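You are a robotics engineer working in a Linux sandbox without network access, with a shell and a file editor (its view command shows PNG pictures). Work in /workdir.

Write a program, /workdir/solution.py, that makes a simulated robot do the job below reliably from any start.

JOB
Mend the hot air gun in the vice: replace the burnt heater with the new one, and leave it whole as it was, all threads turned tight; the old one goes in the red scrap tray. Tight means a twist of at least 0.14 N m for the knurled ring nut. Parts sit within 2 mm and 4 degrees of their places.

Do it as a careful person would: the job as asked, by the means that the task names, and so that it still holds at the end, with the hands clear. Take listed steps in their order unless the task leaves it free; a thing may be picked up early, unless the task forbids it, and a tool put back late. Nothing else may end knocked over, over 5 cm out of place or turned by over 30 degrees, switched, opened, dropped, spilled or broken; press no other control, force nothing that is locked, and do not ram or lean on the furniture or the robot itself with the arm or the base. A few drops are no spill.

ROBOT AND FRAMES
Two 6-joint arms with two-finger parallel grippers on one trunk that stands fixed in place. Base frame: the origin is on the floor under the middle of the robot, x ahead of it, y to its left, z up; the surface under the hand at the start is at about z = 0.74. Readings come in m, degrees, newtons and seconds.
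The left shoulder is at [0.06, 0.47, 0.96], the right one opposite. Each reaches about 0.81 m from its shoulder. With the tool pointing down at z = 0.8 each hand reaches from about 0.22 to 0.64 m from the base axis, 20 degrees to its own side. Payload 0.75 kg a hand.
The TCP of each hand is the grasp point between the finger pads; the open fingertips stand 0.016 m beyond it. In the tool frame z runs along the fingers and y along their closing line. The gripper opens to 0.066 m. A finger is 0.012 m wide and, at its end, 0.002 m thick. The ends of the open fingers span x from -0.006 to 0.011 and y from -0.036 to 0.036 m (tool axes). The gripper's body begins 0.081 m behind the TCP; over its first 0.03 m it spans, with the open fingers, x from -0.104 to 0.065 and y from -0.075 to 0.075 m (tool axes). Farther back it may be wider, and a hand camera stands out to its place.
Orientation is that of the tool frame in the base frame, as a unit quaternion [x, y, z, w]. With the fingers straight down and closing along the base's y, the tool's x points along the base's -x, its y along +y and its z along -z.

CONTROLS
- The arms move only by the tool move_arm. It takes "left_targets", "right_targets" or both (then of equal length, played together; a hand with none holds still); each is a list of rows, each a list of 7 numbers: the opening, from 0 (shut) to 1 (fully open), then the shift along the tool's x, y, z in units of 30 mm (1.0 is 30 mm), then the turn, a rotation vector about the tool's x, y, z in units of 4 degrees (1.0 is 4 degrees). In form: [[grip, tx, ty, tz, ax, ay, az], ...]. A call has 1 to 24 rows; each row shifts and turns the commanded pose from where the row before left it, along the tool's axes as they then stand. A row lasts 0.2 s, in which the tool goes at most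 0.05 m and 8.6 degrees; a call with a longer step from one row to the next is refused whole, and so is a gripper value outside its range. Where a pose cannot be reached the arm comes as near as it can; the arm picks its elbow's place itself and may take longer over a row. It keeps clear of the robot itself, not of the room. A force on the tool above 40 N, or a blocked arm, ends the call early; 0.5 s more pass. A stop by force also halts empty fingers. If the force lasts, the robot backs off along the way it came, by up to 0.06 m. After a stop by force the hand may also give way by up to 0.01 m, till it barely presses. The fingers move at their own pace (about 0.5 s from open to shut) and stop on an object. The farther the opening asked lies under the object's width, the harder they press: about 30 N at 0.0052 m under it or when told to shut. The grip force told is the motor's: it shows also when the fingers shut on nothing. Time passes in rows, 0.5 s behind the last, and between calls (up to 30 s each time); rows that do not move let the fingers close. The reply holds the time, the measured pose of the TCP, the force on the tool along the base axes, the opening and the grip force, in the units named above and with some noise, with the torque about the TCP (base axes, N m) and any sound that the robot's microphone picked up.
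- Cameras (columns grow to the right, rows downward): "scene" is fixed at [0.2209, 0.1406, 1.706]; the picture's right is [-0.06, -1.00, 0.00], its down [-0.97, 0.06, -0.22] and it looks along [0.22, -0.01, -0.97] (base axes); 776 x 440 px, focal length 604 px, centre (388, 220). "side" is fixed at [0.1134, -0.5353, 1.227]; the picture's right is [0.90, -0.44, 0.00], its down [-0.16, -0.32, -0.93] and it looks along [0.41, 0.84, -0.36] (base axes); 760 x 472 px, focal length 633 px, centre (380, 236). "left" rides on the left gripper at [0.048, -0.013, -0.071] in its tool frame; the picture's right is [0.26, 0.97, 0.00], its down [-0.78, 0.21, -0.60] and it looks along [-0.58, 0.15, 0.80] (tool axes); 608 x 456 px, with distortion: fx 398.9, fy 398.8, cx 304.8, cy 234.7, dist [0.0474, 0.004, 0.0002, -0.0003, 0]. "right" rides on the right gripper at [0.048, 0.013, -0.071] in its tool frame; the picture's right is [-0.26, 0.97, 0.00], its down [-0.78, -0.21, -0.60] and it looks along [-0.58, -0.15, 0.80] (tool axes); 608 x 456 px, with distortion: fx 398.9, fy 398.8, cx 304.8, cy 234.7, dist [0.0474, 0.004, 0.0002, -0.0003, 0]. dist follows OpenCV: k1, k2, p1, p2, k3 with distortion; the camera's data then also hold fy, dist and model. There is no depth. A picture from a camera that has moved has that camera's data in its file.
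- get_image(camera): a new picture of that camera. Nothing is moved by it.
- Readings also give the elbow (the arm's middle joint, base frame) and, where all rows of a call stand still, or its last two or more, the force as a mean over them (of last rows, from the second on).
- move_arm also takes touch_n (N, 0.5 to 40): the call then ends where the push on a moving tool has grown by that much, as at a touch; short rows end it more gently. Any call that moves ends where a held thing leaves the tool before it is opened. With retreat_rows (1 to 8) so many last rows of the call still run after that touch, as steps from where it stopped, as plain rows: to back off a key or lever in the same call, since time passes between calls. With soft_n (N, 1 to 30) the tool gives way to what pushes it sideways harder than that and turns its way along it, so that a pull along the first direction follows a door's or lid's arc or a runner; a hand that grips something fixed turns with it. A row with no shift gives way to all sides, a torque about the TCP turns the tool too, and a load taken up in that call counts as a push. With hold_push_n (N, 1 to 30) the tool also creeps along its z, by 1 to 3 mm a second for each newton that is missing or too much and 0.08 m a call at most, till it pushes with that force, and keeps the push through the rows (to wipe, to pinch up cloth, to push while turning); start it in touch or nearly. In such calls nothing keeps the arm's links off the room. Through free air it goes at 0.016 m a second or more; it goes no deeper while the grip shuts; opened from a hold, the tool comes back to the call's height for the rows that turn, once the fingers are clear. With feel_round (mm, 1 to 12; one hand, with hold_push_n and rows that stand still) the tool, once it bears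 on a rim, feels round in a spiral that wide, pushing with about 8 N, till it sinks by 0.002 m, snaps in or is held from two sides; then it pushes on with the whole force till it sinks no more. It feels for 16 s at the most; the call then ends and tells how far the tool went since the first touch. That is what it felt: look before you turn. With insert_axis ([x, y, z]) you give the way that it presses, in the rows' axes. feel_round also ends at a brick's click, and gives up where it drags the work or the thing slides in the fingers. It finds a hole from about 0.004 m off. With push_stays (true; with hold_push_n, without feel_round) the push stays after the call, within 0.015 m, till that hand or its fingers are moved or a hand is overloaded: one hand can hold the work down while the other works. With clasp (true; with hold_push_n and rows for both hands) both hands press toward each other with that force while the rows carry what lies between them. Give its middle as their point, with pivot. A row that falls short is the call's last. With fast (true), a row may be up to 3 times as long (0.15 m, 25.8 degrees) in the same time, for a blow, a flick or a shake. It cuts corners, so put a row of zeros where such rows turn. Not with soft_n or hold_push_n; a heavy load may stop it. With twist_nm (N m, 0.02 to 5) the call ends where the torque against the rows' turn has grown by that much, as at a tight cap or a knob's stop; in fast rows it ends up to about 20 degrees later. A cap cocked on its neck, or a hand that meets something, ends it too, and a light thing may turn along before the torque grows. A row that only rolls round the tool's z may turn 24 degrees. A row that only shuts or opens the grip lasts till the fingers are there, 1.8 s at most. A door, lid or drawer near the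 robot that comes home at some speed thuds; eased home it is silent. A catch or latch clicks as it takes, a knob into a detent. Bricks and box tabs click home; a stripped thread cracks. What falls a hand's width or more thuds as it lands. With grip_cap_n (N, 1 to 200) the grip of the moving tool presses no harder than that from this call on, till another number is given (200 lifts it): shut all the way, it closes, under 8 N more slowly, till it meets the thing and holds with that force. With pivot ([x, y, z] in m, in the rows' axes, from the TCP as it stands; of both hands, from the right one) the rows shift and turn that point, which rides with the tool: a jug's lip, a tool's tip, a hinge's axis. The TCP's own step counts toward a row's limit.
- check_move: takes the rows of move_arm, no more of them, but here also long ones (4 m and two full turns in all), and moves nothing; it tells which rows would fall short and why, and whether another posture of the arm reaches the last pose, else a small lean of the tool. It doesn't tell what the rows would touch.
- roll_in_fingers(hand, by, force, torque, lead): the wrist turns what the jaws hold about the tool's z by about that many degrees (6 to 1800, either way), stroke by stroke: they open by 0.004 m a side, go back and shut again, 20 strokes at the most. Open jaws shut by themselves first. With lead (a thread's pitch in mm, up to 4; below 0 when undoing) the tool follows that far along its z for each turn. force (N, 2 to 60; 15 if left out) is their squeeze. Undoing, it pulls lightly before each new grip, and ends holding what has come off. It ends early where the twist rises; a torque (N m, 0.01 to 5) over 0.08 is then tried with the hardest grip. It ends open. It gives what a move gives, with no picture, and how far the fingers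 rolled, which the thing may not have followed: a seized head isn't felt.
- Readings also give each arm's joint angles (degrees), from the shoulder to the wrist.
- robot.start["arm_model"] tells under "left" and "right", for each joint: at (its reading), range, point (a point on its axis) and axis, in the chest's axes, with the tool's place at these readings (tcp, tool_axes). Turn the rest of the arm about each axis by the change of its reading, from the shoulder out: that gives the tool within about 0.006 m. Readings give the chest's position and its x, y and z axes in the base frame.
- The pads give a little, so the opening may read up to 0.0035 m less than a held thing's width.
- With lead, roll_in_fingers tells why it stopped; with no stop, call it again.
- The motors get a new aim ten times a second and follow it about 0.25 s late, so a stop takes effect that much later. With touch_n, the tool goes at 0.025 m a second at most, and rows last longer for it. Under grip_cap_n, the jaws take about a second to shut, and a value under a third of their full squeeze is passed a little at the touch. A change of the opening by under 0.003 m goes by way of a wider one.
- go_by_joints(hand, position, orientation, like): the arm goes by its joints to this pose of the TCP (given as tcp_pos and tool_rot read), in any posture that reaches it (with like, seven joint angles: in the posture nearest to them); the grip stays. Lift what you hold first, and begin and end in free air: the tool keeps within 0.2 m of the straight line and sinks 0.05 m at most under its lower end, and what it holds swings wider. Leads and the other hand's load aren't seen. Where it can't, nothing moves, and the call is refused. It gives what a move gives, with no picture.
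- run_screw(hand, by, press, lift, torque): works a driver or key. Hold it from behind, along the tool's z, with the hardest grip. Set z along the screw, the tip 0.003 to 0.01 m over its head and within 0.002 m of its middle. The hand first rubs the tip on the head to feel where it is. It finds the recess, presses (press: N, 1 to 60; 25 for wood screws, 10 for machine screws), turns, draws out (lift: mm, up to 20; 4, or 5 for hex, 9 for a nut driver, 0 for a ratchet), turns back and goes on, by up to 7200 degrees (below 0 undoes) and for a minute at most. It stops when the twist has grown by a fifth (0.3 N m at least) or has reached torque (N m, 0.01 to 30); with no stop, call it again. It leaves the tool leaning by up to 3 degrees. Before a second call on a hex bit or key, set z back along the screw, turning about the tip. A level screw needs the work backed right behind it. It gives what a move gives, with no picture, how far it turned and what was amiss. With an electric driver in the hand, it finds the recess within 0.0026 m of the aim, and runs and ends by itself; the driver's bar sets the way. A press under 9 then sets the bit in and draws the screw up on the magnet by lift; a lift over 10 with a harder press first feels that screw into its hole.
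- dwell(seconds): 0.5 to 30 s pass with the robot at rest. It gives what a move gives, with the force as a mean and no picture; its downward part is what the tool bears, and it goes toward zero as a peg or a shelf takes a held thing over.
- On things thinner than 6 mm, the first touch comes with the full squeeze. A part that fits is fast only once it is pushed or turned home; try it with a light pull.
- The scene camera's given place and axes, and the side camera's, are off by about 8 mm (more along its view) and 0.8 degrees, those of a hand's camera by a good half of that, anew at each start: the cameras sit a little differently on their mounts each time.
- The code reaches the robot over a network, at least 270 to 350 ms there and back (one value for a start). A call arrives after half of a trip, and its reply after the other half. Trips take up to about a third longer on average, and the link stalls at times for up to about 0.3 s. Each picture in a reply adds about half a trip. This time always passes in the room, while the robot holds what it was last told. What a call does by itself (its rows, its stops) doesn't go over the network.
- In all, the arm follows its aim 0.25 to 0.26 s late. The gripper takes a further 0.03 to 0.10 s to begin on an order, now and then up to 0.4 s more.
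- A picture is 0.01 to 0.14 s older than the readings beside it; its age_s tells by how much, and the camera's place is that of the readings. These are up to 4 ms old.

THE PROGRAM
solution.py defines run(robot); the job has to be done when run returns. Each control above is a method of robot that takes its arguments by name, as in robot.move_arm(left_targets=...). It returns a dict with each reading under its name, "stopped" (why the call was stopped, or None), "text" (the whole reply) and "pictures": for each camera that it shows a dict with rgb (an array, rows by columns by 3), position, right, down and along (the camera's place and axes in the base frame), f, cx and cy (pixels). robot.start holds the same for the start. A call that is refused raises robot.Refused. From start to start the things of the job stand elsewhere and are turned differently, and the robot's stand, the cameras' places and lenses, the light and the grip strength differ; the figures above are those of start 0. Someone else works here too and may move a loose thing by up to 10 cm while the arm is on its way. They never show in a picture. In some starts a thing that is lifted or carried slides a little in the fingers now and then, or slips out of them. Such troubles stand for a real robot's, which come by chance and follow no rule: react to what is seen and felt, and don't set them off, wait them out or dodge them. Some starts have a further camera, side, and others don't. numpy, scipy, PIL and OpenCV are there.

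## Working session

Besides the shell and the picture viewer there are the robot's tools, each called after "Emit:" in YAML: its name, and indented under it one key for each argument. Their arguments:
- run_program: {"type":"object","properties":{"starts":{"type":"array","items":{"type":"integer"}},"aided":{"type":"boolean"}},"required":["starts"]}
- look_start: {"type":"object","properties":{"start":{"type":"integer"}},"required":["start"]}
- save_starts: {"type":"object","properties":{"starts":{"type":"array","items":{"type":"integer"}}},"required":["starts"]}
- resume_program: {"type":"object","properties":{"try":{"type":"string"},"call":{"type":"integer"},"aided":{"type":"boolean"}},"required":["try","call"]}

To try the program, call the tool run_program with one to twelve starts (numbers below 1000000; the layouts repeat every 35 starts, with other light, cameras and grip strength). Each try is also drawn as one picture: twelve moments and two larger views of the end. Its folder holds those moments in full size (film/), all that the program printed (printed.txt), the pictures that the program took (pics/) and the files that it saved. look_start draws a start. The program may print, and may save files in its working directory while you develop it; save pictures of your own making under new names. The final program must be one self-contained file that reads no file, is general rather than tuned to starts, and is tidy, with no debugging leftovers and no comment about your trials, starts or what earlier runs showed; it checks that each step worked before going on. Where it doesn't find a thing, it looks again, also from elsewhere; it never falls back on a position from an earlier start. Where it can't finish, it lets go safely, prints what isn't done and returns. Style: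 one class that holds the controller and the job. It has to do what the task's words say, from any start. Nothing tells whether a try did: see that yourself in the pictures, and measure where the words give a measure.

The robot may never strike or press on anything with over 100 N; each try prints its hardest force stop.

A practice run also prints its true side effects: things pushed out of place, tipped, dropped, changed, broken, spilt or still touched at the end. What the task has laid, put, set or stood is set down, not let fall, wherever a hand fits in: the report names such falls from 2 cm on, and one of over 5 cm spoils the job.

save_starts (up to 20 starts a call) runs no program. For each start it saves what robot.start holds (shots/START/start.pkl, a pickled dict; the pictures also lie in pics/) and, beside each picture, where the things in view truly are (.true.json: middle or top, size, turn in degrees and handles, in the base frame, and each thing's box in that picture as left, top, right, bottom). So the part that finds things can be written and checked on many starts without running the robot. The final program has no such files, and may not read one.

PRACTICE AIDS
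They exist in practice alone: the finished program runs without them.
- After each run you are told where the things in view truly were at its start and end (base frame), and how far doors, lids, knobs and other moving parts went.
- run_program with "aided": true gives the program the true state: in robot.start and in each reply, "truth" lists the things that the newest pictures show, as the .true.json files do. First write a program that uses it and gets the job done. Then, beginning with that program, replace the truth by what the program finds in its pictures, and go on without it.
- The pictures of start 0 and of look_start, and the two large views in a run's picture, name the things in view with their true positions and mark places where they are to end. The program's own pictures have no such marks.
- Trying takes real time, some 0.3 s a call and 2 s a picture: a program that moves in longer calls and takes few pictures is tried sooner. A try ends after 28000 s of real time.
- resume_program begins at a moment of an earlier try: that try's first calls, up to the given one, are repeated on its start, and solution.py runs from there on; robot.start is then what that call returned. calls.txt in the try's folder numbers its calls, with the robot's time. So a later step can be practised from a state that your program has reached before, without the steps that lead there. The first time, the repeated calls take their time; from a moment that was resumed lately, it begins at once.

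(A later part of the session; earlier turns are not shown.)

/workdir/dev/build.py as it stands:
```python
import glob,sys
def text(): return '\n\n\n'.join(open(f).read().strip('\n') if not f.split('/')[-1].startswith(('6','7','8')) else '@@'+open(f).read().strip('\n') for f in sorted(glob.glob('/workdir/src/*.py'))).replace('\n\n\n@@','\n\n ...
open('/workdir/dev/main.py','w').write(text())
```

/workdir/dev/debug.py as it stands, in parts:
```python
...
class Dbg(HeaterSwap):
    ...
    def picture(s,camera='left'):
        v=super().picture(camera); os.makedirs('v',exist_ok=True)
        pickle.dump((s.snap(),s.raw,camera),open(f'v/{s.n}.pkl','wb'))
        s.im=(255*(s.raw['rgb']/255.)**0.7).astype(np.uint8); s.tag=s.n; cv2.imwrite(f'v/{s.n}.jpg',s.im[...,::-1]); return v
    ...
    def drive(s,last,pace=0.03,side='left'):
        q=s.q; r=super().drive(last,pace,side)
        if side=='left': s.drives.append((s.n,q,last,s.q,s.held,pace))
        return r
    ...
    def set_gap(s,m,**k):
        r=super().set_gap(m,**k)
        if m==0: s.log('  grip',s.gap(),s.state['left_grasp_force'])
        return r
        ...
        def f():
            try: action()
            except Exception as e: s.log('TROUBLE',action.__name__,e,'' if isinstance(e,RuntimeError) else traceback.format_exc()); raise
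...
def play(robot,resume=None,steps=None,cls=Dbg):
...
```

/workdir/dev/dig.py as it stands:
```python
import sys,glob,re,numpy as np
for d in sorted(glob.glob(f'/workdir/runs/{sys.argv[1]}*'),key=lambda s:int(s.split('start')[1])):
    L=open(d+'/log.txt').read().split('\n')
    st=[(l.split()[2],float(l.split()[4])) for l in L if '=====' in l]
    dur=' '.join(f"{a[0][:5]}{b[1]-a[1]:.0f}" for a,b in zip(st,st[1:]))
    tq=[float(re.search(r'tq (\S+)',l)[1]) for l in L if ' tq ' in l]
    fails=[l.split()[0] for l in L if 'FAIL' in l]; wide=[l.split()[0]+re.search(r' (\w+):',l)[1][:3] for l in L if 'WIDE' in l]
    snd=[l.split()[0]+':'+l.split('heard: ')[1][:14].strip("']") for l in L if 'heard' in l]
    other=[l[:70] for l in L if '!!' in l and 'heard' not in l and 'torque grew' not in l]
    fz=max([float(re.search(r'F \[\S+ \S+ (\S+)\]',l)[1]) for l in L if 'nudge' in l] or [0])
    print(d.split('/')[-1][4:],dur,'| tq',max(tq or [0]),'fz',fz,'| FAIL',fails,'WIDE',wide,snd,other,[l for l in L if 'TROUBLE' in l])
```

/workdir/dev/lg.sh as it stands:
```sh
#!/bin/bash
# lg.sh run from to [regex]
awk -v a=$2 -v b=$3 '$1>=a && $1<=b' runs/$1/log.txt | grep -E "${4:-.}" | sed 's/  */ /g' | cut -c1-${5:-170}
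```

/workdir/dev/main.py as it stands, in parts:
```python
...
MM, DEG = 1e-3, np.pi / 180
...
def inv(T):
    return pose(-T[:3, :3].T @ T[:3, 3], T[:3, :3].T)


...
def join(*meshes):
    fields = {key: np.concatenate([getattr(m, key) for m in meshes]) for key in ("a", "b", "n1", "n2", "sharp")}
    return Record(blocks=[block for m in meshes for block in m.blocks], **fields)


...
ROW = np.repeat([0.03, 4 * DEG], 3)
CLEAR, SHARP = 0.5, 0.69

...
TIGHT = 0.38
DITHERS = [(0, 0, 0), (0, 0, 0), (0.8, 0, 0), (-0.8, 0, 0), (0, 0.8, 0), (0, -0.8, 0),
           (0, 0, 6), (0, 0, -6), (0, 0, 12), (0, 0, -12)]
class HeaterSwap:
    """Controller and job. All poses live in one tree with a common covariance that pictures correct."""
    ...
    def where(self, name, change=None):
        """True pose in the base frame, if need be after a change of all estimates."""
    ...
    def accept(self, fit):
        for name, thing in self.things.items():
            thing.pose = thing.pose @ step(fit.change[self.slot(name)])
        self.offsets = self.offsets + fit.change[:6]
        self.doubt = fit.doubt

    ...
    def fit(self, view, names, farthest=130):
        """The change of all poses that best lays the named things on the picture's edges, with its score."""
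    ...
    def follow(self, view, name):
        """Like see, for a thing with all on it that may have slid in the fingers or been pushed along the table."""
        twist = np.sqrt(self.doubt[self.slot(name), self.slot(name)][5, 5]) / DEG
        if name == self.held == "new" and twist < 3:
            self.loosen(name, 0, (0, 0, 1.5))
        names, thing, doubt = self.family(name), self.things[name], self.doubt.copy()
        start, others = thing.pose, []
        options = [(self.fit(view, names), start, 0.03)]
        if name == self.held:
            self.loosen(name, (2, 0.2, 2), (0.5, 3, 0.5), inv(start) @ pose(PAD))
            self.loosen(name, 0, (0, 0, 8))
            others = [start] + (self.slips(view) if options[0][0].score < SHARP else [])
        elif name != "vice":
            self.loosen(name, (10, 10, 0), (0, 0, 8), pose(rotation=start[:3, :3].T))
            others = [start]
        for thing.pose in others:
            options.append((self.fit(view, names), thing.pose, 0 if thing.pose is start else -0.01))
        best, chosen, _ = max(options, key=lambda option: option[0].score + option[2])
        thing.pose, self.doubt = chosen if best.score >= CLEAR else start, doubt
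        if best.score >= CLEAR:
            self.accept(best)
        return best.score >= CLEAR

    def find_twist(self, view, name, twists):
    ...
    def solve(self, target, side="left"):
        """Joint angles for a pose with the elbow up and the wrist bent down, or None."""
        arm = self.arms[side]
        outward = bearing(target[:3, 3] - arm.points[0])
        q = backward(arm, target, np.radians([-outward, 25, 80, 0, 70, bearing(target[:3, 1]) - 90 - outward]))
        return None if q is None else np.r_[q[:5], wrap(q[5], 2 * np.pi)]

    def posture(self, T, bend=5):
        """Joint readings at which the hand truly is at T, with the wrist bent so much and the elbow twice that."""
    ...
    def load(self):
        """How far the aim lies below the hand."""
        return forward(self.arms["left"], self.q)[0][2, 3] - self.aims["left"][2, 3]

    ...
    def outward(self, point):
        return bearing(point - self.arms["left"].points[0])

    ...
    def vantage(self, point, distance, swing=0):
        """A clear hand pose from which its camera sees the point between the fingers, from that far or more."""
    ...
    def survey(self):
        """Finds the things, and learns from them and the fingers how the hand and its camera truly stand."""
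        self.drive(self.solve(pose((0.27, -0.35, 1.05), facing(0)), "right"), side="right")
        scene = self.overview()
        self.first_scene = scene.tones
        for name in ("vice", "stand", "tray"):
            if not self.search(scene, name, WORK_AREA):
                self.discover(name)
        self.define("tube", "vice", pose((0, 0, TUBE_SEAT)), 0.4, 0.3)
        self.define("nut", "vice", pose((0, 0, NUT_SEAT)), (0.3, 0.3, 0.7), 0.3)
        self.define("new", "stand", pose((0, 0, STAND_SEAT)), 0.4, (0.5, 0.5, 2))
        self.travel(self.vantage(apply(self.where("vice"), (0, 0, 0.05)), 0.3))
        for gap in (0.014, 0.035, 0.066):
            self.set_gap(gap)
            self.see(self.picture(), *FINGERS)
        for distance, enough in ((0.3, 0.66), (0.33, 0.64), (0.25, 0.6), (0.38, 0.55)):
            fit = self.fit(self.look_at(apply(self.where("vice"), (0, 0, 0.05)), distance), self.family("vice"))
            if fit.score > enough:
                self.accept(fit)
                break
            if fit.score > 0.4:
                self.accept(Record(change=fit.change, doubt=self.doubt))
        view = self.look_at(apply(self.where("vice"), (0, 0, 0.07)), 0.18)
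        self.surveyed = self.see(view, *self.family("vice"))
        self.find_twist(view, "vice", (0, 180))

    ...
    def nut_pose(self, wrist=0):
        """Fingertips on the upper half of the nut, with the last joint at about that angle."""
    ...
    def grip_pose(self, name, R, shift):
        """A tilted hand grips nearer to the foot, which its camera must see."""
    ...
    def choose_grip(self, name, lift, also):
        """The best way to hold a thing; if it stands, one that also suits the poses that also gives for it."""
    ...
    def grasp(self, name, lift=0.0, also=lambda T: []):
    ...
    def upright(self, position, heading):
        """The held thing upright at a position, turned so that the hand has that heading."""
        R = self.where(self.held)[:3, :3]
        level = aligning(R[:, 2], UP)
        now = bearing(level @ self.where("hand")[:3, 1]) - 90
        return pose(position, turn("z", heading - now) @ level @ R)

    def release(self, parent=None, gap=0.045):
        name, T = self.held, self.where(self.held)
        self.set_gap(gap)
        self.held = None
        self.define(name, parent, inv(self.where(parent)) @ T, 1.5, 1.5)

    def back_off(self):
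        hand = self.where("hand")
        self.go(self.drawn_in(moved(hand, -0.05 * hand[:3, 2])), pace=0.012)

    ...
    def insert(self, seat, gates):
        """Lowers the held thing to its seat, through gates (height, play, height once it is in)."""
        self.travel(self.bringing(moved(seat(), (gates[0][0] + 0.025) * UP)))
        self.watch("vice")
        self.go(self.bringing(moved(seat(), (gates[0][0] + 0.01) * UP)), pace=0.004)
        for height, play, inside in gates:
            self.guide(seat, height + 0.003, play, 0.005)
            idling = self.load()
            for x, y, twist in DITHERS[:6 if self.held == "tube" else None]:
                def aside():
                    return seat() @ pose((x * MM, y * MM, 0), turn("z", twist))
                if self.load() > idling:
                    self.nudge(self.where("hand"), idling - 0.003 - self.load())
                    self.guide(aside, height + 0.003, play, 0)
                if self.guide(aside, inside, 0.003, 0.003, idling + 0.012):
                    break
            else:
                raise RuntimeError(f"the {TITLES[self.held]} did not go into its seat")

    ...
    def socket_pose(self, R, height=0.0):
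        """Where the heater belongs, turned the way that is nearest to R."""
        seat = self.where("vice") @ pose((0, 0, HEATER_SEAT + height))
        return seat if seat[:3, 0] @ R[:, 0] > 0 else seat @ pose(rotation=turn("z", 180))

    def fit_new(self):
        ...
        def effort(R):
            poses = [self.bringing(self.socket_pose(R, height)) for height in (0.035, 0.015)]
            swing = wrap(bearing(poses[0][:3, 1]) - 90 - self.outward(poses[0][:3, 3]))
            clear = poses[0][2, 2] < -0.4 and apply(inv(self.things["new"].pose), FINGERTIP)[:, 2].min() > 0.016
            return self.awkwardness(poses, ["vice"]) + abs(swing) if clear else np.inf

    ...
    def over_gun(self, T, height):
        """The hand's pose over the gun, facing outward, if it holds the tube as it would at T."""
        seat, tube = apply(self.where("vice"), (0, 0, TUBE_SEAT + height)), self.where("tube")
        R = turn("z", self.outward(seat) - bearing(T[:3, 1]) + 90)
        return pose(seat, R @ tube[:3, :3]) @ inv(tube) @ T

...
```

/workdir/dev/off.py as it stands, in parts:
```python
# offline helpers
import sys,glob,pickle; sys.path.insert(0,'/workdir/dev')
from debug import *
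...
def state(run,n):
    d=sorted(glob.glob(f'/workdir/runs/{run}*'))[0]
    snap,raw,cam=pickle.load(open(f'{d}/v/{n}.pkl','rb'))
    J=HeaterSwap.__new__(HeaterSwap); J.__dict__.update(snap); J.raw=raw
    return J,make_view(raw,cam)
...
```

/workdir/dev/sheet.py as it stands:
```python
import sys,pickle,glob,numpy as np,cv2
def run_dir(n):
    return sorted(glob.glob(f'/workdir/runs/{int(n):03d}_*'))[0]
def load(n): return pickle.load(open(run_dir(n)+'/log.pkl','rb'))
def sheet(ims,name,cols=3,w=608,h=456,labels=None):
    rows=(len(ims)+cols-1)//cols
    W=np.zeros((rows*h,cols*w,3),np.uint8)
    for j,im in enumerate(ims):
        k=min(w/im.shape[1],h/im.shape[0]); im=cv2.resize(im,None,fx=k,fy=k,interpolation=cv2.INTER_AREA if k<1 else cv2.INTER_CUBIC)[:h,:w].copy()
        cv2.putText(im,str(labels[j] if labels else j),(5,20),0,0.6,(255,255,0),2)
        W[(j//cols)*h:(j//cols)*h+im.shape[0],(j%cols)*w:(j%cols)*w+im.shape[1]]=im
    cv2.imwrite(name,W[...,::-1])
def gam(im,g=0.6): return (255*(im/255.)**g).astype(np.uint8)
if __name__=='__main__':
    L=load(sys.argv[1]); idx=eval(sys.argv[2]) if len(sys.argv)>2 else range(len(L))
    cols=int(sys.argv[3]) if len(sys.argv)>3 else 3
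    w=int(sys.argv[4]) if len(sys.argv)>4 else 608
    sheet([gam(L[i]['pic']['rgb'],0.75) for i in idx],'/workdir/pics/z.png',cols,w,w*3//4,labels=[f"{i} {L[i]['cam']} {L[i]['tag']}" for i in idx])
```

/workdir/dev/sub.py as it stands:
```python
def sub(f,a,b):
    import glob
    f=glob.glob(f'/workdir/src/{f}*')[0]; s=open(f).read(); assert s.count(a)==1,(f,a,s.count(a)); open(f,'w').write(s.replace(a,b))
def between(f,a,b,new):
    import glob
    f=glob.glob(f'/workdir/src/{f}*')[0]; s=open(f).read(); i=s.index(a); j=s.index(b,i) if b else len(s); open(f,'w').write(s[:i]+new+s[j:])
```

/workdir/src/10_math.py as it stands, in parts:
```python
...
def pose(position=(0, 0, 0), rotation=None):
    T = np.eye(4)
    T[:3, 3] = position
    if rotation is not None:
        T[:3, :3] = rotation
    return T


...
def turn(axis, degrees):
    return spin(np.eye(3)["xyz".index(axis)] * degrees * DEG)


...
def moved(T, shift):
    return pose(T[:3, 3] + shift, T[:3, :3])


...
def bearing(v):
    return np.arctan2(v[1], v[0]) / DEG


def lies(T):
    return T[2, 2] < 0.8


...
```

View /workdir/pics/z.png

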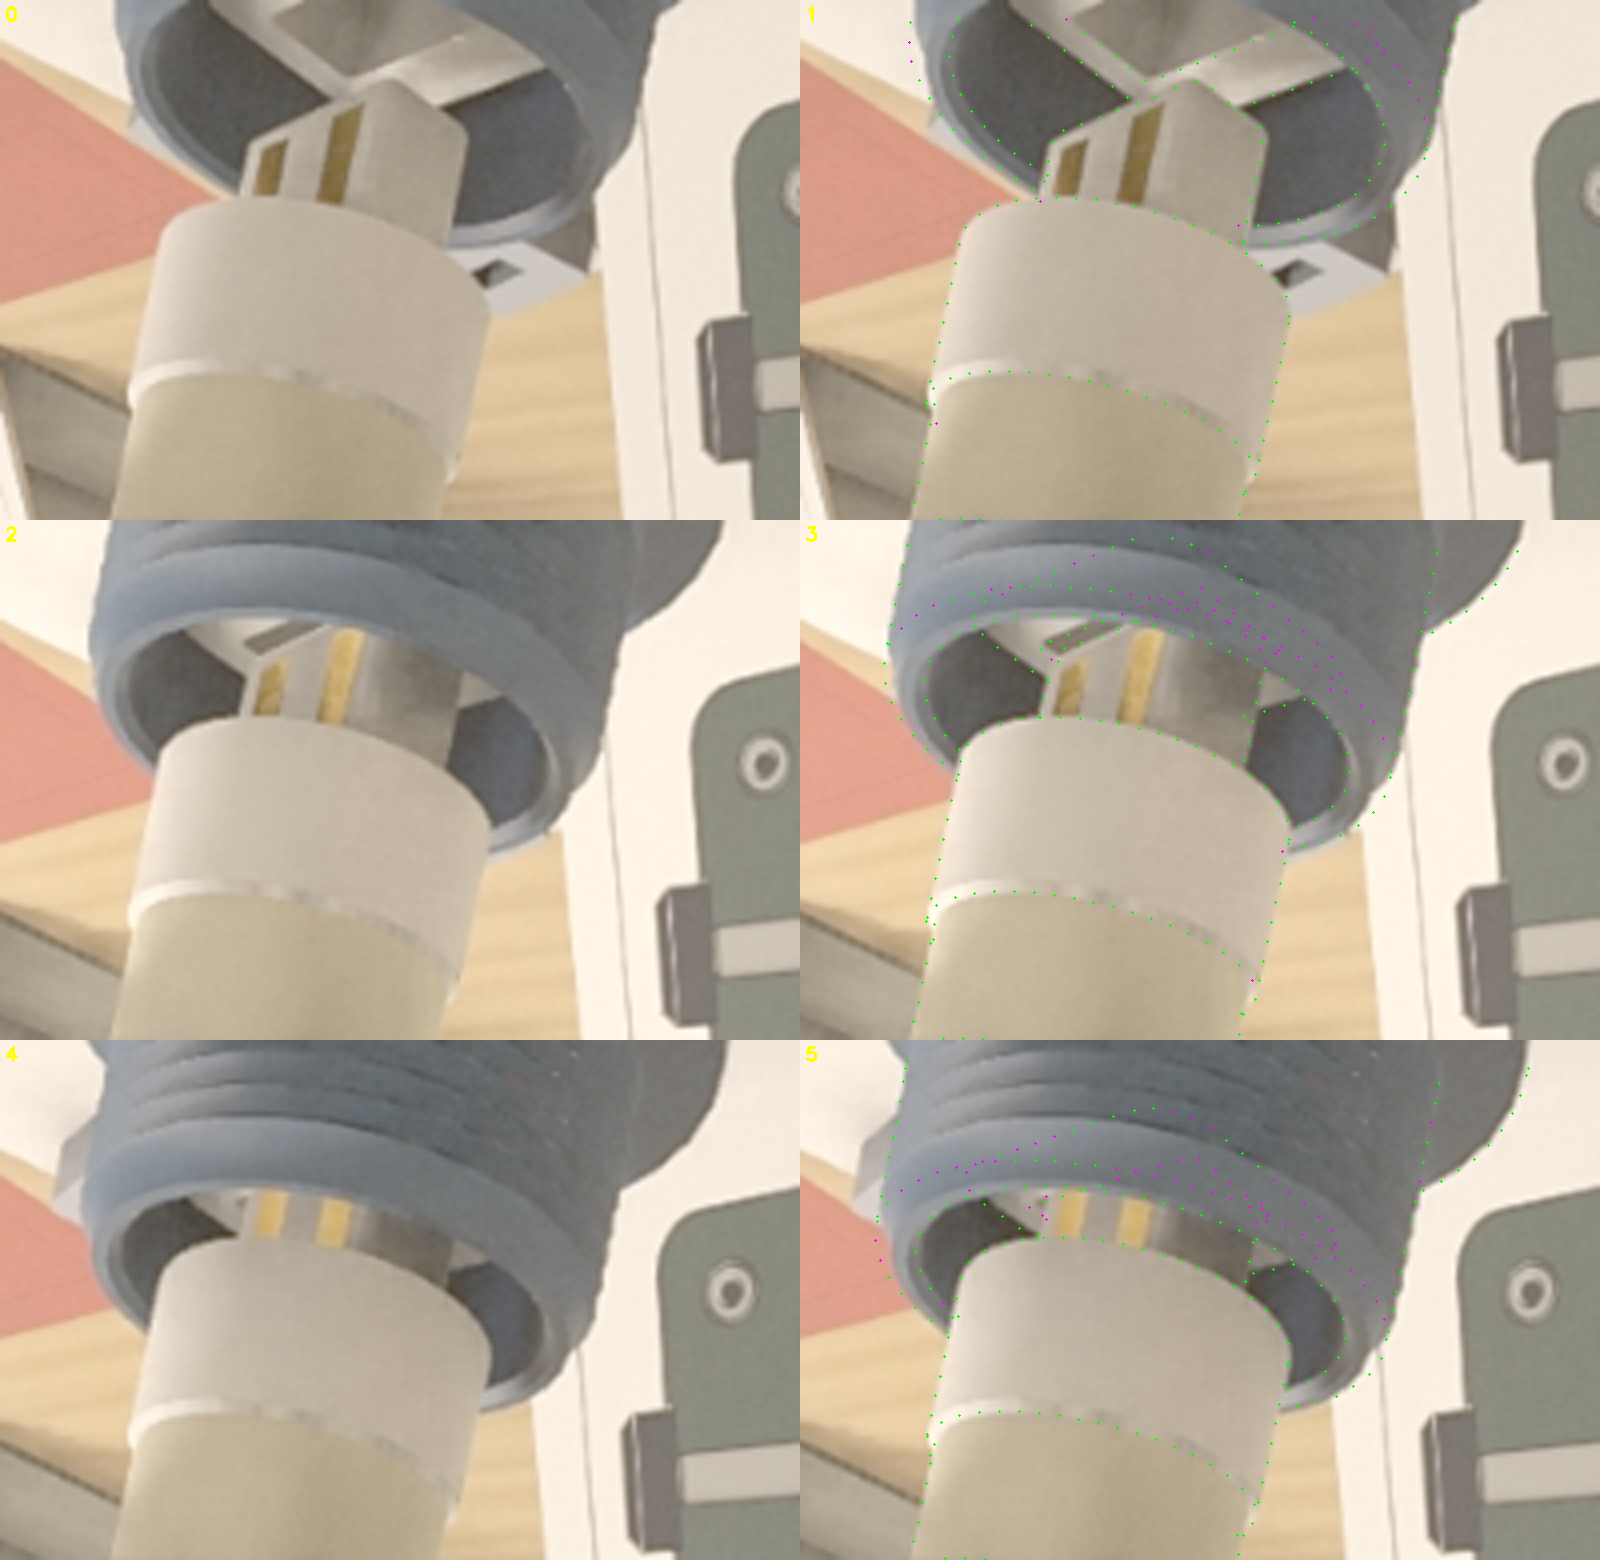

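```bash
cd /workdir; cat > /tmp/e.py <<'EOF'
import sys; sys.path.insert(0,'/workdir/dev')
from sub import *
sub('61','''        thing.pose, self.doubt = chosen if best.score >= CLEAR else start, doubt
        if best.score >= CLEAR:
            self.accept(best)
        return best.score >= CLEAR
''','''        seen = best.score >= (FAINT if name == "vice" else CLEAR)
        thing.pose, self.doubt = chosen if seen else start, doubt
        if seen:
            self.accept(best)
        return seen
''')
sub('50','CLEAR, SHARP = 0.5, 0.69','FAINT, CLEAR, SHARP = 0.4, 0.5, 0.69')
sub('80','if fit.score > 0.4:','if fit.score > FAINT:')
between('50','DITHERS =','\n\nclass','''# Offsets to try where a part does not go in: away from the camera and sideways (mm), and a twist (degrees).
DITHERS = [(0, 0, 0), (0, 0, 0), (-0.9, 0, 0), (0.9, 0, 0), (0, 0.8, 0), (0, -0.8, 0), (-1.8, 0, 0), (1.8, 0, 0),
           (0, 0, 6), (0, 0, -6), (0, 0, 12), (0, 0, -12)]
''')
sub('83','''            idling = self.load()
            for x, y, twist in DITHERS[:6 if self.held == "tube" else None]:
                def aside():
                    return seat() @ pose((x * MM, y * MM, 0), turn("z", twist))
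''','''            idling, way = self.load(), turn("z", heading_of(self.where("hand")))
            for x, y, twist in DITHERS[:8 if self.held == "tube" else None]:
                def aside():
                    return moved(seat(), way @ (x, y, 0) * MM) @ pose(rotation=turn("z", twist))
''')
sub('10','''def lies(''','''def heading_of(hand):
    """The way in which a hand and its camera face."""
    return bearing(hand[:3, 1]) - 90


def lies(''')
sub('70','bearing(target[:3, 1]) - 90 - outward','heading_of(target) - outward')
sub('82','now = bearing(level @ self.where("hand")[:3, 1]) - 90','now = heading_of(level @ self.where("hand")[:3])')
sub('83','bearing(poses[0][:3, 1]) - 90 - self','heading_of(poses[0]) - self')
sub('83','self.outward(seat) - bearing(T[:3, 1]) + 90','self.outward(seat) - heading_of(T)')
s=open('/workdir/dev/dig.py').read()
s=s.replace("'| FAIL',fails,'WIDE',wide,","'| FAIL',fails[:6],'WIDE',wide[:6],").replace("other=[l[:70] for","other=[re.sub('left hand out of reach, approached as far as the arm can: ','',l)[:90] for")
open('/workdir/dev/dig.py','w').write(s)
EOF
python3 /tmp/e.py; python3 dev/build.py; awk 'length>120{print FILENAME":"FNR": "length}' src/*.py
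cat > /tmp/r.py <<'EOF'
import sys; sys.path.insert(0,'/workdir/dev')
from off import *
import os
out=[]
for d in sorted(glob.glob('/workdir/runs/02[4-6]_*')+glob.glob('/workdir/runs/033_*')):
    cks=sorted(glob.glob(d+'/ck_*.pkl'),key=lambda f:int(f.split('_')[-1][:-4]))
    if len(cks)<2 or not os.path.exists(d+'/ck_0.pkl'): continue
    J=HeaterSwap.__new__(HeaterSwap); J.__dict__.update(pickle.load(open(cks[1],'rb')))
    T=J.nut_pose(); e=J.posture(T)[2]/DEG
    try:
        at=lambda T:[J.socket_pose(J.where('new')[:3,:3],h)@inv(J.where('new'))@T for h in(0,.035)]
        J.things.pop('tube');J.things.pop('nut'); J.state['left_finger_gap']=.05
        R,sh=J.choose_grip('new',.03,at); G=J.grip_pose('new',R,sh); g=f"t{np.degrees(np.arccos(-R[2,2])):.0f}e{J.posture(G)[2]/DEG:.0f}"
    except Exception as x: g=str(x)
    out.append(f"{d.split('start')[1]}: t{np.degrees(np.arccos(min(1,-T[2,2]))):.0f}e{e:.0f} {g}")
print(' | '.join(out))
EOF
python3 /tmp/r.py
```

```text
10: t0e74 t0e52 | 11: t0e61 t24e42 | 12: t0e76 t0e55 | 13: t0e60 t24e51 | 15: t0e63 t20e50 | 16: t0e63 t8e47 | 18: t0e86 t0e69 | 19: t0e77 t0e65 | 20: t0e62 t16e46 | 9: t0e62 t20e46 | 21: t0e75 t0e65 | 22: t0e95 t0e64 | 23: t0e61 t8e48 | 25: t0e60 t20e52 | 26: t0e60 t8e53 | 27: t0e61 t28e45 | 28: t0e52 t20e52 | 29: t0e78 t0e57 | 30: t0e62 t8e37 | 31: t0e61 t16e37 | 32: t0e73 t8e52 | 33: t0e77 t0e47 | 17: t0e58 t50e40 | 23: t0e61 t8e48 | 26: t0e60 t8e53 | 28: t0e63 t12e48 | 34: t0e62 t4e47 | 5: t0e59 t12e51 | 104: t0e62 t8e53 | 111: t0e86 t4e50 | 129: t0e43 t8e68 | 143: t0e61 t24e46 | 158: t0e86 t0e70 | 87: t0e58 t50e40
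```

```bash
cd /workdir; cat > solution.py <<'EOF'
import sys; sys.path.insert(0,'/workdir/dev')
from debug import *
def run(robot):
    if robot.start['clock']==0: return play(robot)
    def go(J):
        J.__dict__.update(pickle.load(open('/workdir/runs/033_start143/v/87.pkl','rb'))[0])
        J.grasp('new',.03); J.picture(); J.release('stand'); J.back_off()
        q=np.radians([54.5,65.5,12.3,3.7,103,-.9])
        for k in range(3):
            J.drive(q); J.set_gap(.06); J.go(J.vantage(J.where('new')[:3,3],.3))
    play(robot,resume=('033_start143','ck_85'),steps=[go])
EOF
```

```text
(no output)
```

Emit:
resume_program:
  try: "033_start143"
  call: 87

```text
start 143: the program ran to its end; ended at 263 s after 24 calls; force stops 0; side effects: none; picture: runs/036_start143/film.png
truly, at the start (base frame, m): steel heater tube middle [0.455, 0.105, 0.891], turned -90.0 degrees; new heater middle [0.446, -0.063, 0.782], turned -89.0 degrees; knurled ring nut middle [0.455, 0.105, 0.85], turned -90.0 degrees; scrap top [0.465, 0.275, 0.744], turned -87.0 degrees; earpiece middle [0.373, -0.163, 0.754], turned -95.0 degrees; heater stand middle [0.446, -0.063, 0.753], turned -89.0 degrees; wide camera middle [0.433, -0.163, 0.755], turned -98.0 degrees; main camera middle [0.373, -0.225, 0.755], turned -84.0 degrees; main board middle [0.433, -0.221, 0.754], turned -87.0 degrees; small parts board middle [0.445, -0.225, 0.746], turned -90.0 degrees; main board cover middle [0.505, -0.195, 0.752], turned -93.0 degrees; front camera middle [0.373, -0.283, 0.754], turned -86.0 degrees; copper shield can middle [0.433, -0.283, 0.752], turned -94.0 degrees; red scrap tray middle [0.465, 0.275, 0.754], turned -87.0 degrees; hot air gun leaflet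 middle [0.675, 0.144, 0.873], turned -90.0 degrees
truly, at the end (base frame, m): steel heater tube middle [0.346, 0.185, 0.783], turned -91.0 degrees; new heater middle [0.446, -0.064, 0.782], turned -89.0 degrees; knurled ring nut middle [0.346, 0.185, 0.747], turned 96.0 degrees; burnt heater middle [0.462, 0.277, 0.753], turned -177.0 degrees; scrap top [0.465, 0.275, 0.744], turned -87.0 degrees; heater stand middle [0.446, -0.063, 0.753], turned -89.0 degrees; earpiece middle [0.373, -0.163, 0.754], turned -95.0 degrees; wide camera middle [0.433, -0.163, 0.755], turned -98.0 degrees; main camera middle [0.373, -0.225, 0.755], turned -84.0 degrees; main board middle [0.433, -0.221, 0.754], turned -87.0 degrees; main board cover middle [0.505, -0.195, 0.752], turned -93.0 degrees; small parts board middle [0.445, -0.225, 0.746], turned -90.0 degrees; front camera middle [0.373, -0.283, 0.754], turned -86.0 degrees; copper shield can middle [0.433, -0.283, 0.752], turned -94.0 degrees; vibration motor middle [0.505, -0.275, 0.754], turned -90.0 degrees; red scrap tray middle [0.465, 0.275, 0.754], turned -87.0 degrees
```

```bash
cd /workdir; dev/lg.sh 036_start143 0 400 "go|grip|!!|nudge|Err" 190 | sed 's/left hand out of reach, approached as far as the arm can//'
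```

```text
89 !! None [': row 1 (row 1: the arm is stretched; short by 0.01 m and 1.0 degrees)']
90 go [437.9 -44.4 846.1] h-54 t24 err [-0.5 5.7 0.5] 0.5 6s F [-4.6 7.7 -0.4]
92 go [449.4 -60.2 800.4] h-54 t24 err [-1.9 1.8 -0.4] 0.6 5s F [-9.4 12.3 0.8]
94 nudge [-1.3 0.6 -0.1] -> [0.4 -1.1 0.3] aimz -0.3 F [-10.6 12.3 1.3] 
95 nudge [0.4 -1.1 0.3] -> [-1.3 1.6 -6.1] aimz 5.9 F [3.4 -6.2 0.2] 
98 nudge [-0.2 1.0 -0.1] -> [0.3 0.1 0.9] aimz -0.8 F [-9.0 11.6 1.4] 
98 go [449.5 -60.5 800.4] h-54 t24 err [0.3 0.1 0.9] 0.4 16s F [-9.0 11.6 1.4]
99 grip 0.0162 25.0
102 go [437.9 -44.3 846.9] h-54 t24 err [-0.0 2.2 0.1] 0.2 3s F [-8.0 10.6 1.1]
105 go [359.0 -5.6 934.5] h-54 t0 err [0.7 0.9 -4.3] 0.3 3s F [-1.5 4.0 -0.2]
108 go [359.0 -5.6 934.5] h-54 t0 err [0.5 1.8 -2.7] 0.4 3s F [-5.5 8.2 -2.6]
111 go [359.0 -5.6 934.5] h-54 t0 err [0.4 -0.3 2.6] 0.4 3s F [-8.8 12.4 -3.2]
```

```bash
cd /workdir; cat > solution.py <<'EOF'
import sys; sys.path.insert(0,'/workdir/dev')
from debug import play
def run(robot): play(robot)
EOF
rm -rf src_v7; cp -r src src_v7
```

```text
(no output)
```

Emit:
run_program:
  starts: [143,122,157,202,1041,2024]

```text
start 143: the program ran to its end; ended at 556 s after 233 calls; force stops 0; side effects: none; picture: runs/037_start143/film.png
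truly, at the start (base frame, m): steel heater tube middle [0.455, 0.105, 0.891], turned -90.0 degrees; new heater middle [0.446, -0.063, 0.782], turned -89.0 degrees; knurled ring nut middle [0.455, 0.105, 0.85], turned -90.0 degrees; scrap top [0.465, 0.275, 0.744], turned -87.0 degrees; earpiece middle [0.373, -0.163, 0.754], turned -95.0 degrees; heater stand middle [0.446, -0.063, 0.753], turned -89.0 degrees; wide camera middle [0.433, -0.163, 0.755], turned -98.0 degrees; main camera middle [0.373, -0.225, 0.755], turned -84.0 degrees; main board middle [0.433, -0.221, 0.754], turned -87.0 degrees; small parts board middle [0.445, -0.225, 0.746], turned -90.0 degrees; main board cover middle [0.505, -0.195, 0.752], turned -93.0 degrees; front camera middle [0.373, -0.283, 0.754], turned -86.0 degrees; copper shield can middle [0.433, -0.283, 0.752], turned -94.0 degrees; red scrap tray middle [0.465, 0.275, 0.754], turned -87.0 degrees; hot air gun leaflet middle [0.675, 0.144, 0.873], turned -90.0 degrees
truly, at the end (base frame, m): steel heater tube middle [0.455, 0.105, 0.891], turned -129.0 degrees; new heater middle [0.455, 0.105, 0.871], turned -92.0 degrees; knurled ring nut middle [0.455, 0.105, 0.85], turned 38.0 degrees; burnt heater middle [0.462, 0.278, 0.753], turned -176.0 degrees; scrap top [0.466, 0.275, 0.744], turned -87.0 degrees; front camera middle [0.373, -0.283, 0.754], turned -86.0 degrees; red scrap tray middle [0.466, 0.275, 0.754], turned -87.0 degrees; main camera middle [0.373, -0.225, 0.755], turned -84.0 degrees; copper shield can middle [0.433, -0.283, 0.752], turned -94.0 degrees; main board middle [0.433, -0.221, 0.754], turned -87.0 degrees; earpiece middle [0.373, -0.163, 0.754], turned -95.0 degrees; empty phone frame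 middle [0.465, -0.45, 0.754], turned -90.0 degrees; small parts board middle [0.445, -0.225, 0.746], turned -90.0 degrees; wide camera middle [0.433, -0.163, 0.755], turned -98.0 degrees; vibration motor middle [0.505, -0.275, 0.754], turned -90.0 degrees; main board cover middle [0.505, -0.195, 0.752], turned -93.0 degrees
Done.

start 122: the program ran to its end; ended at 744 s after 271 calls; force stops 0; side effects: none; picture: runs/037_start122/film.png
truly, at the start (base frame, m): steel heater tube middle [0.455, 0.105, 0.891], turned -90.0 degrees; new heater middle [0.56, -0.062, 0.782], turned -77.0 degrees; knurled ring nut middle [0.455, 0.105, 0.85], turned -90.0 degrees; scrap top [0.465, 0.275, 0.744], turned -87.0 degrees; earpiece middle [0.373, -0.163, 0.754], turned -95.0 degrees; wide camera middle [0.433, -0.163, 0.755], turned -98.0 degrees; main camera middle [0.373, -0.225, 0.755], turned -84.0 degrees; main board middle [0.433, -0.221, 0.754], turned -87.0 degrees; small parts board middle [0.445, -0.225, 0.746], turned -90.0 degrees; main board cover middle [0.505, -0.195, 0.752], turned -93.0 degrees; front camera middle [0.373, -0.283, 0.754], turned -86.0 degrees; heater stand middle [0.56, -0.062, 0.753], turned -77.0 degrees; copper shield can middle [0.433, -0.283, 0.752], turned -94.0 degrees; red scrap tray middle [0.465, 0.275, 0.754], turned -87.0 degrees
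truly, at the end (base frame, m): steel heater tube middle [0.454, 0.105, 0.891], turned -84.0 degrees; new heater middle [0.455, 0.105, 0.871], turned -87.0 degrees; knurled ring nut middle [0.455, 0.105, 0.85], turned 96.0 degrees; burnt heater middle [0.46, 0.278, 0.753], turned -177.0 degrees; scrap top [0.465, 0.275, 0.744], turned -87.0 degrees; front camera middle [0.373, -0.283, 0.754], turned -86.0 degrees; main camera middle [0.373, -0.225, 0.755], turned -84.0 degrees; red scrap tray middle [0.465, 0.275, 0.754], turned -87.0 degrees; copper shield can middle [0.433, -0.283, 0.752], turned -94.0 degrees; main board middle [0.433, -0.221, 0.754], turned -87.0 degrees; earpiece middle [0.373, -0.163, 0.754], turned -95.0 degrees; empty phone frame middle [0.465, -0.45, 0.754], turned -90.0 degrees; small parts board middle [0.445, -0.225, 0.746], turned -90.0 degrees; vibration motor middle [0.505, -0.275, 0.754], turned -90.0 degrees; wide camera middle [0.433, -0.163, 0.755], turned -98.0 degrees
Done.

start 157: the program ran to its end; ended at 761 s after 310 calls; force stops 0; side effects: none; picture: runs/037_start157/film.png
truly, at the start (base frame, m): steel heater tube middle [0.455, 0.105, 0.891], turned -90.0 degrees; new heater middle [0.56, -0.063, 0.782], turned -77.0 degrees; knurled ring nut middle [0.455, 0.105, 0.85], turned -90.0 degrees; scrap top [0.465, 0.275, 0.744], turned -87.0 degrees; red scrap tray middle [0.465, 0.275, 0.754], turned -87.0 degrees; earpiece middle [0.373, -0.163, 0.754], turned -95.0 degrees; hot air gun leaflet middle [0.668, 0.216, 0.873], turned -93.0 degrees; wide camera middle [0.433, -0.163, 0.755], turned -98.0 degrees; main camera middle [0.373, -0.225, 0.755], turned -84.0 degrees; main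 board middle [0.433, -0.221, 0.754], turned -87.0 degrees; front camera middle [0.373, -0.283, 0.754], turned -86.0 degrees; small parts board middle [0.445, -0.225, 0.746], turned -90.0 degrees; main board cover middle [0.505, -0.195, 0.752], turned -93.0 degrees; copper shield can middle [0.433, -0.283, 0.752], turned -94.0 degrees; heater stand middle [0.56, -0.063, 0.753], turned -77.0 degrees
truly, at the end (base frame, m): steel heater tube middle [0.455, 0.105, 0.891], turned -88.0 degrees; new heater middle [0.455, 0.105, 0.871], turned -90.0 degrees; knurled ring nut middle [0.455, 0.105, 0.85], turned 99.0 degrees; burnt heater middle [0.461, 0.28, 0.753], turned -177.0 degrees; scrap top [0.465, 0.275, 0.744], turned -87.0 degrees; front camera middle [0.373, -0.283, 0.754], turned -86.0 degrees; main camera middle [0.373, -0.225, 0.755], turned -84.0 degrees; red scrap tray middle [0.465, 0.275, 0.754], turned -87.0 degrees; copper shield can middle [0.433, -0.283, 0.752], turned -94.0 degrees; main board middle [0.433, -0.221, 0.754], turned -87.0 degrees; earpiece middle [0.373, -0.163, 0.754], turned -95.0 degrees; empty phone frame middle [0.465, -0.45, 0.754], turned -90.0 degrees; small parts board middle [0.445, -0.225, 0.746], turned -90.0 degrees; vibration motor middle [0.505, -0.275, 0.754], turned -90.0 degrees; wide camera middle [0.433, -0.163, 0.755], turned -98.0 degrees; main board cover middle [0.505, -0.195, 0.752], turned -93.0 degrees
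Done.

start 202: the program ran to its end; ended at 540 s after 226 calls; force stops 0; side effects: none; picture: runs/037_start202/film.png
truly, at the start (base frame, m): steel heater tube middle [0.455, 0.105, 0.891], turned -90.0 degrees; new heater middle [0.44, -0.081, 0.782], turned -89.0 degrees; knurled ring nut middle [0.455, 0.105, 0.85], turned -90.0 degrees; scrap top [0.465, 0.275, 0.744], turned -87.0 degrees; earpiece middle [0.373, -0.163, 0.754], turned -95.0 degrees; wide camera middle [0.433, -0.163, 0.755], turned -98.0 degrees; heater stand middle [0.44, -0.081, 0.753], turned -89.0 degrees; main camera middle [0.373, -0.225, 0.755], turned -84.0 degrees; red scrap tray middle [0.465, 0.275, 0.754], turned -87.0 degrees; main board middle [0.433, -0.221, 0.754], turned -87.0 degrees; small parts board middle [0.445, -0.225, 0.746], turned -90.0 degrees; front camera middle [0.373, -0.283, 0.754], turned -86.0 degrees; main board cover middle [0.505, -0.195, 0.752], turned -93.0 degrees; copper shield can middle [0.433, -0.283, 0.752], turned -94.0 degrees; vibration motor middle [0.505, -0.275, 0.754], turned -90.0 degrees; hot air gun leaflet middle [0.702, 0.08, 0.873], turned -97.0 degrees
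truly, at the end (base frame, m): steel heater tube middle [0.455, 0.104, 0.891], turned -89.0 degrees; new heater middle [0.455, 0.105, 0.871], turned -90.0 degrees; knurled ring nut middle [0.455, 0.105, 0.85], turned 99.0 degrees; burnt heater middle [0.462, 0.277, 0.753], turned -176.0 degrees; scrap top [0.465, 0.275, 0.744], turned -87.0 degrees; front camera middle [0.373, -0.283, 0.754], turned -86.0 degrees; main camera middle [0.373, -0.225, 0.755], turned -84.0 degrees; red scrap tray middle [0.465, 0.275, 0.754], turned -87.0 degrees; copper shield can middle [0.433, -0.283, 0.752], turned -94.0 degrees; main board middle [0.433, -0.221, 0.754], turned -87.0 degrees; earpiece middle [0.373, -0.163, 0.754], turned -95.0 degrees; empty phone frame middle [0.465, -0.45, 0.754], turned -90.0 degrees; small parts board middle [0.445, -0.225, 0.746], turned -90.0 degrees; vibration motor middle [0.505, -0.275, 0.754], turned -90.0 degrees; wide camera middle [0.433, -0.163, 0.755], turned -98.0 degrees; main board cover middle [0.505, -0.195, 0.752], turned -93.0 degrees
Done.

start 1041: the program ran to its end; ended at 592 s after 248 calls; force stops 0; side effects: none; picture: runs/037_start1041/film.png
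truly, at the start (base frame, m): steel heater tube middle [0.505, 0.155, 0.891], turned -90.0 degrees; new heater middle [0.439, 0.015, 0.782], turned -123.0 degrees; knurled ring nut middle [0.505, 0.155, 0.85], turned -90.0 degrees; scrap top [0.515, 0.325, 0.744], turned -87.0 degrees; heater stand middle [0.439, 0.015, 0.753], turned -123.0 degrees; earpiece middle [0.423, -0.113, 0.754], turned -95.0 degrees; main camera middle [0.423, -0.175, 0.755], turned -84.0 degrees; wide camera middle [0.483, -0.113, 0.755], turned -98.0 degrees; main board middle [0.483, -0.171, 0.754], turned -87.0 degrees; front camera middle [0.423, -0.233, 0.754], turned -86.0 degrees; small parts board middle [0.495, -0.175, 0.746], turned -90.0 degrees; main board cover middle [0.555, -0.145, 0.752], turned -93.0 degrees; copper shield can middle [0.483, -0.233, 0.752], turned -94.0 degrees
truly, at the end (base frame, m): steel heater tube middle [0.505, 0.155, 0.891], turned -86.0 degrees; new heater middle [0.505, 0.155, 0.871], turned -89.0 degrees; knurled ring nut middle [0.505, 0.155, 0.85], turned 108.0 degrees; scrap top [0.515, 0.325, 0.744], turned -87.0 degrees; front camera middle [0.423, -0.233, 0.754], turned -86.0 degrees; red scrap tray middle [0.515, 0.325, 0.754], turned -87.0 degrees; main camera middle [0.423, -0.175, 0.755], turned -84.0 degrees; copper shield can middle [0.483, -0.233, 0.752], turned -94.0 degrees; empty phone frame middle [0.515, -0.4, 0.754], turned -90.0 degrees; main board middle [0.483, -0.171, 0.754], turned -87.0 degrees; small parts board middle [0.495, -0.175, 0.746], turned -90.0 degrees; wide camera middle [0.483, -0.113, 0.755], turned -98.0 degrees
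Done.

start 2024: the program ran to its end; ended at 587 s after 238 calls; force stops 0; side effects: none; picture: runs/037_start2024/film.png
truly, at the start (base frame, m): steel heater tube middle [0.405, 0.105, 0.891], turned -90.0 degrees; new heater middle [0.348, -0.009, 0.782], turned -116.0 degrees; knurled ring nut middle [0.405, 0.105, 0.85], turned -90.0 degrees; scrap top [0.415, 0.275, 0.744], turned -87.0 degrees; heater stand middle [0.348, -0.009, 0.753], turned -116.0 degrees; wide camera middle [0.383, -0.163, 0.755], turned -98.0 degrees; earpiece middle [0.323, -0.163, 0.754], turned -95.0 degrees; main board middle [0.383, -0.221, 0.754], turned -87.0 degrees; main board cover middle [0.455, -0.195, 0.752], turned -93.0 degrees; main camera middle [0.323, -0.225, 0.755], turned -84.0 degrees; small parts board middle [0.395, -0.225, 0.746], turned -90.0 degrees; red scrap tray middle [0.415, 0.275, 0.754], turned -87.0 degrees; front camera middle [0.323, -0.283, 0.754], turned -86.0 degrees; copper shield can middle [0.383, -0.283, 0.752], turned -94.0 degrees; vibration motor middle [0.455, -0.275, 0.754], turned -90.0 degrees; hot air gun leaflet middle [0.634, 0.162, 0.873], turned -90.0 degrees
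truly, at the end (base frame, m): steel heater tube middle [0.405, 0.105, 0.891], turned -91.0 degrees; new heater middle [0.405, 0.105, 0.871], turned -90.0 degrees; knurled ring nut middle [0.405, 0.105, 0.85], turned 48.0 degrees; burnt heater middle [0.407, 0.274, 0.753], turned -177.0 degrees; scrap top [0.415, 0.275, 0.744], turned -87.0 degrees; front camera middle [0.323, -0.283, 0.754], turned -86.0 degrees; red scrap tray middle [0.415, 0.275, 0.754], turned -87.0 degrees; main camera middle [0.323, -0.225, 0.755], turned -84.0 degrees; copper shield can middle [0.383, -0.283, 0.752], turned -94.0 degrees; main board middle [0.383, -0.221, 0.754], turned -87.0 degrees; empty phone frame middle [0.415, -0.45, 0.754], turned -90.0 degrees; earpiece middle [0.323, -0.163, 0.754], turned -95.0 degrees; small parts board middle [0.395, -0.225, 0.746], turned -90.0 degrees; vibration motor middle [0.455, -0.275, 0.754], turned -90.0 degrees; wide camera middle [0.383, -0.163, 0.755], turned -98.0 degrees; main board cover middle [0.455, -0.195, 0.752], turned -93.0 degrees
Done.
```

```bash
cd /workdir; python3 dev/dig.py 037 | cut -c1-500
```

```text
start122 surve32 undo_81 park_62 scrap62 fit_n187 refit196 tight117 | tq 0.39 fz 9.8 | FAIL ['111'] WIDE ['93tra', '212tub'] ['47:pop', '80:snap', '81:pop', '156:snap'] [] []
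start143 surve32 undo_82 park_37 scrap52 fit_n83 refit149 tight113 | tq 0.43 fz 10.4 | FAIL [] WIDE ['99new', '176tub', '180tub'] ['73:pop', '116:snap'] [] []
start157 surve34 undo_82 park_56 scrap65 fit_n218 fit_n35 refit145 tight118 | tq 0.4 fz 9.8 | FAIL ['111'] WIDE ['138new', '172new', '174new', '248tub'] ['82:pop', '192:snap'] [] []
start202 surve31 undo_74 park_42 scrap53 fit_n87 refit144 tight103 | tq 0.54 fz 3.7 | FAIL [] WIDE [] ['70:pop', '117:snap'] [] []
start1041 surve29 undo_77 park_43 scrap65 fit_n117 refit142 tight112 | tq 0.7 fz 3.5 | FAIL [] WIDE ['192tub'] ['46:pop', '140:snap'] [] []
start2024 surve34 undo_77 park_48 scrap54 fit_n97 refit157 tight113 | tq 0.75 fz 3.9 | FAIL [] WIDE ['174tub'] ['73:pop', '125:snap'] [] []
```

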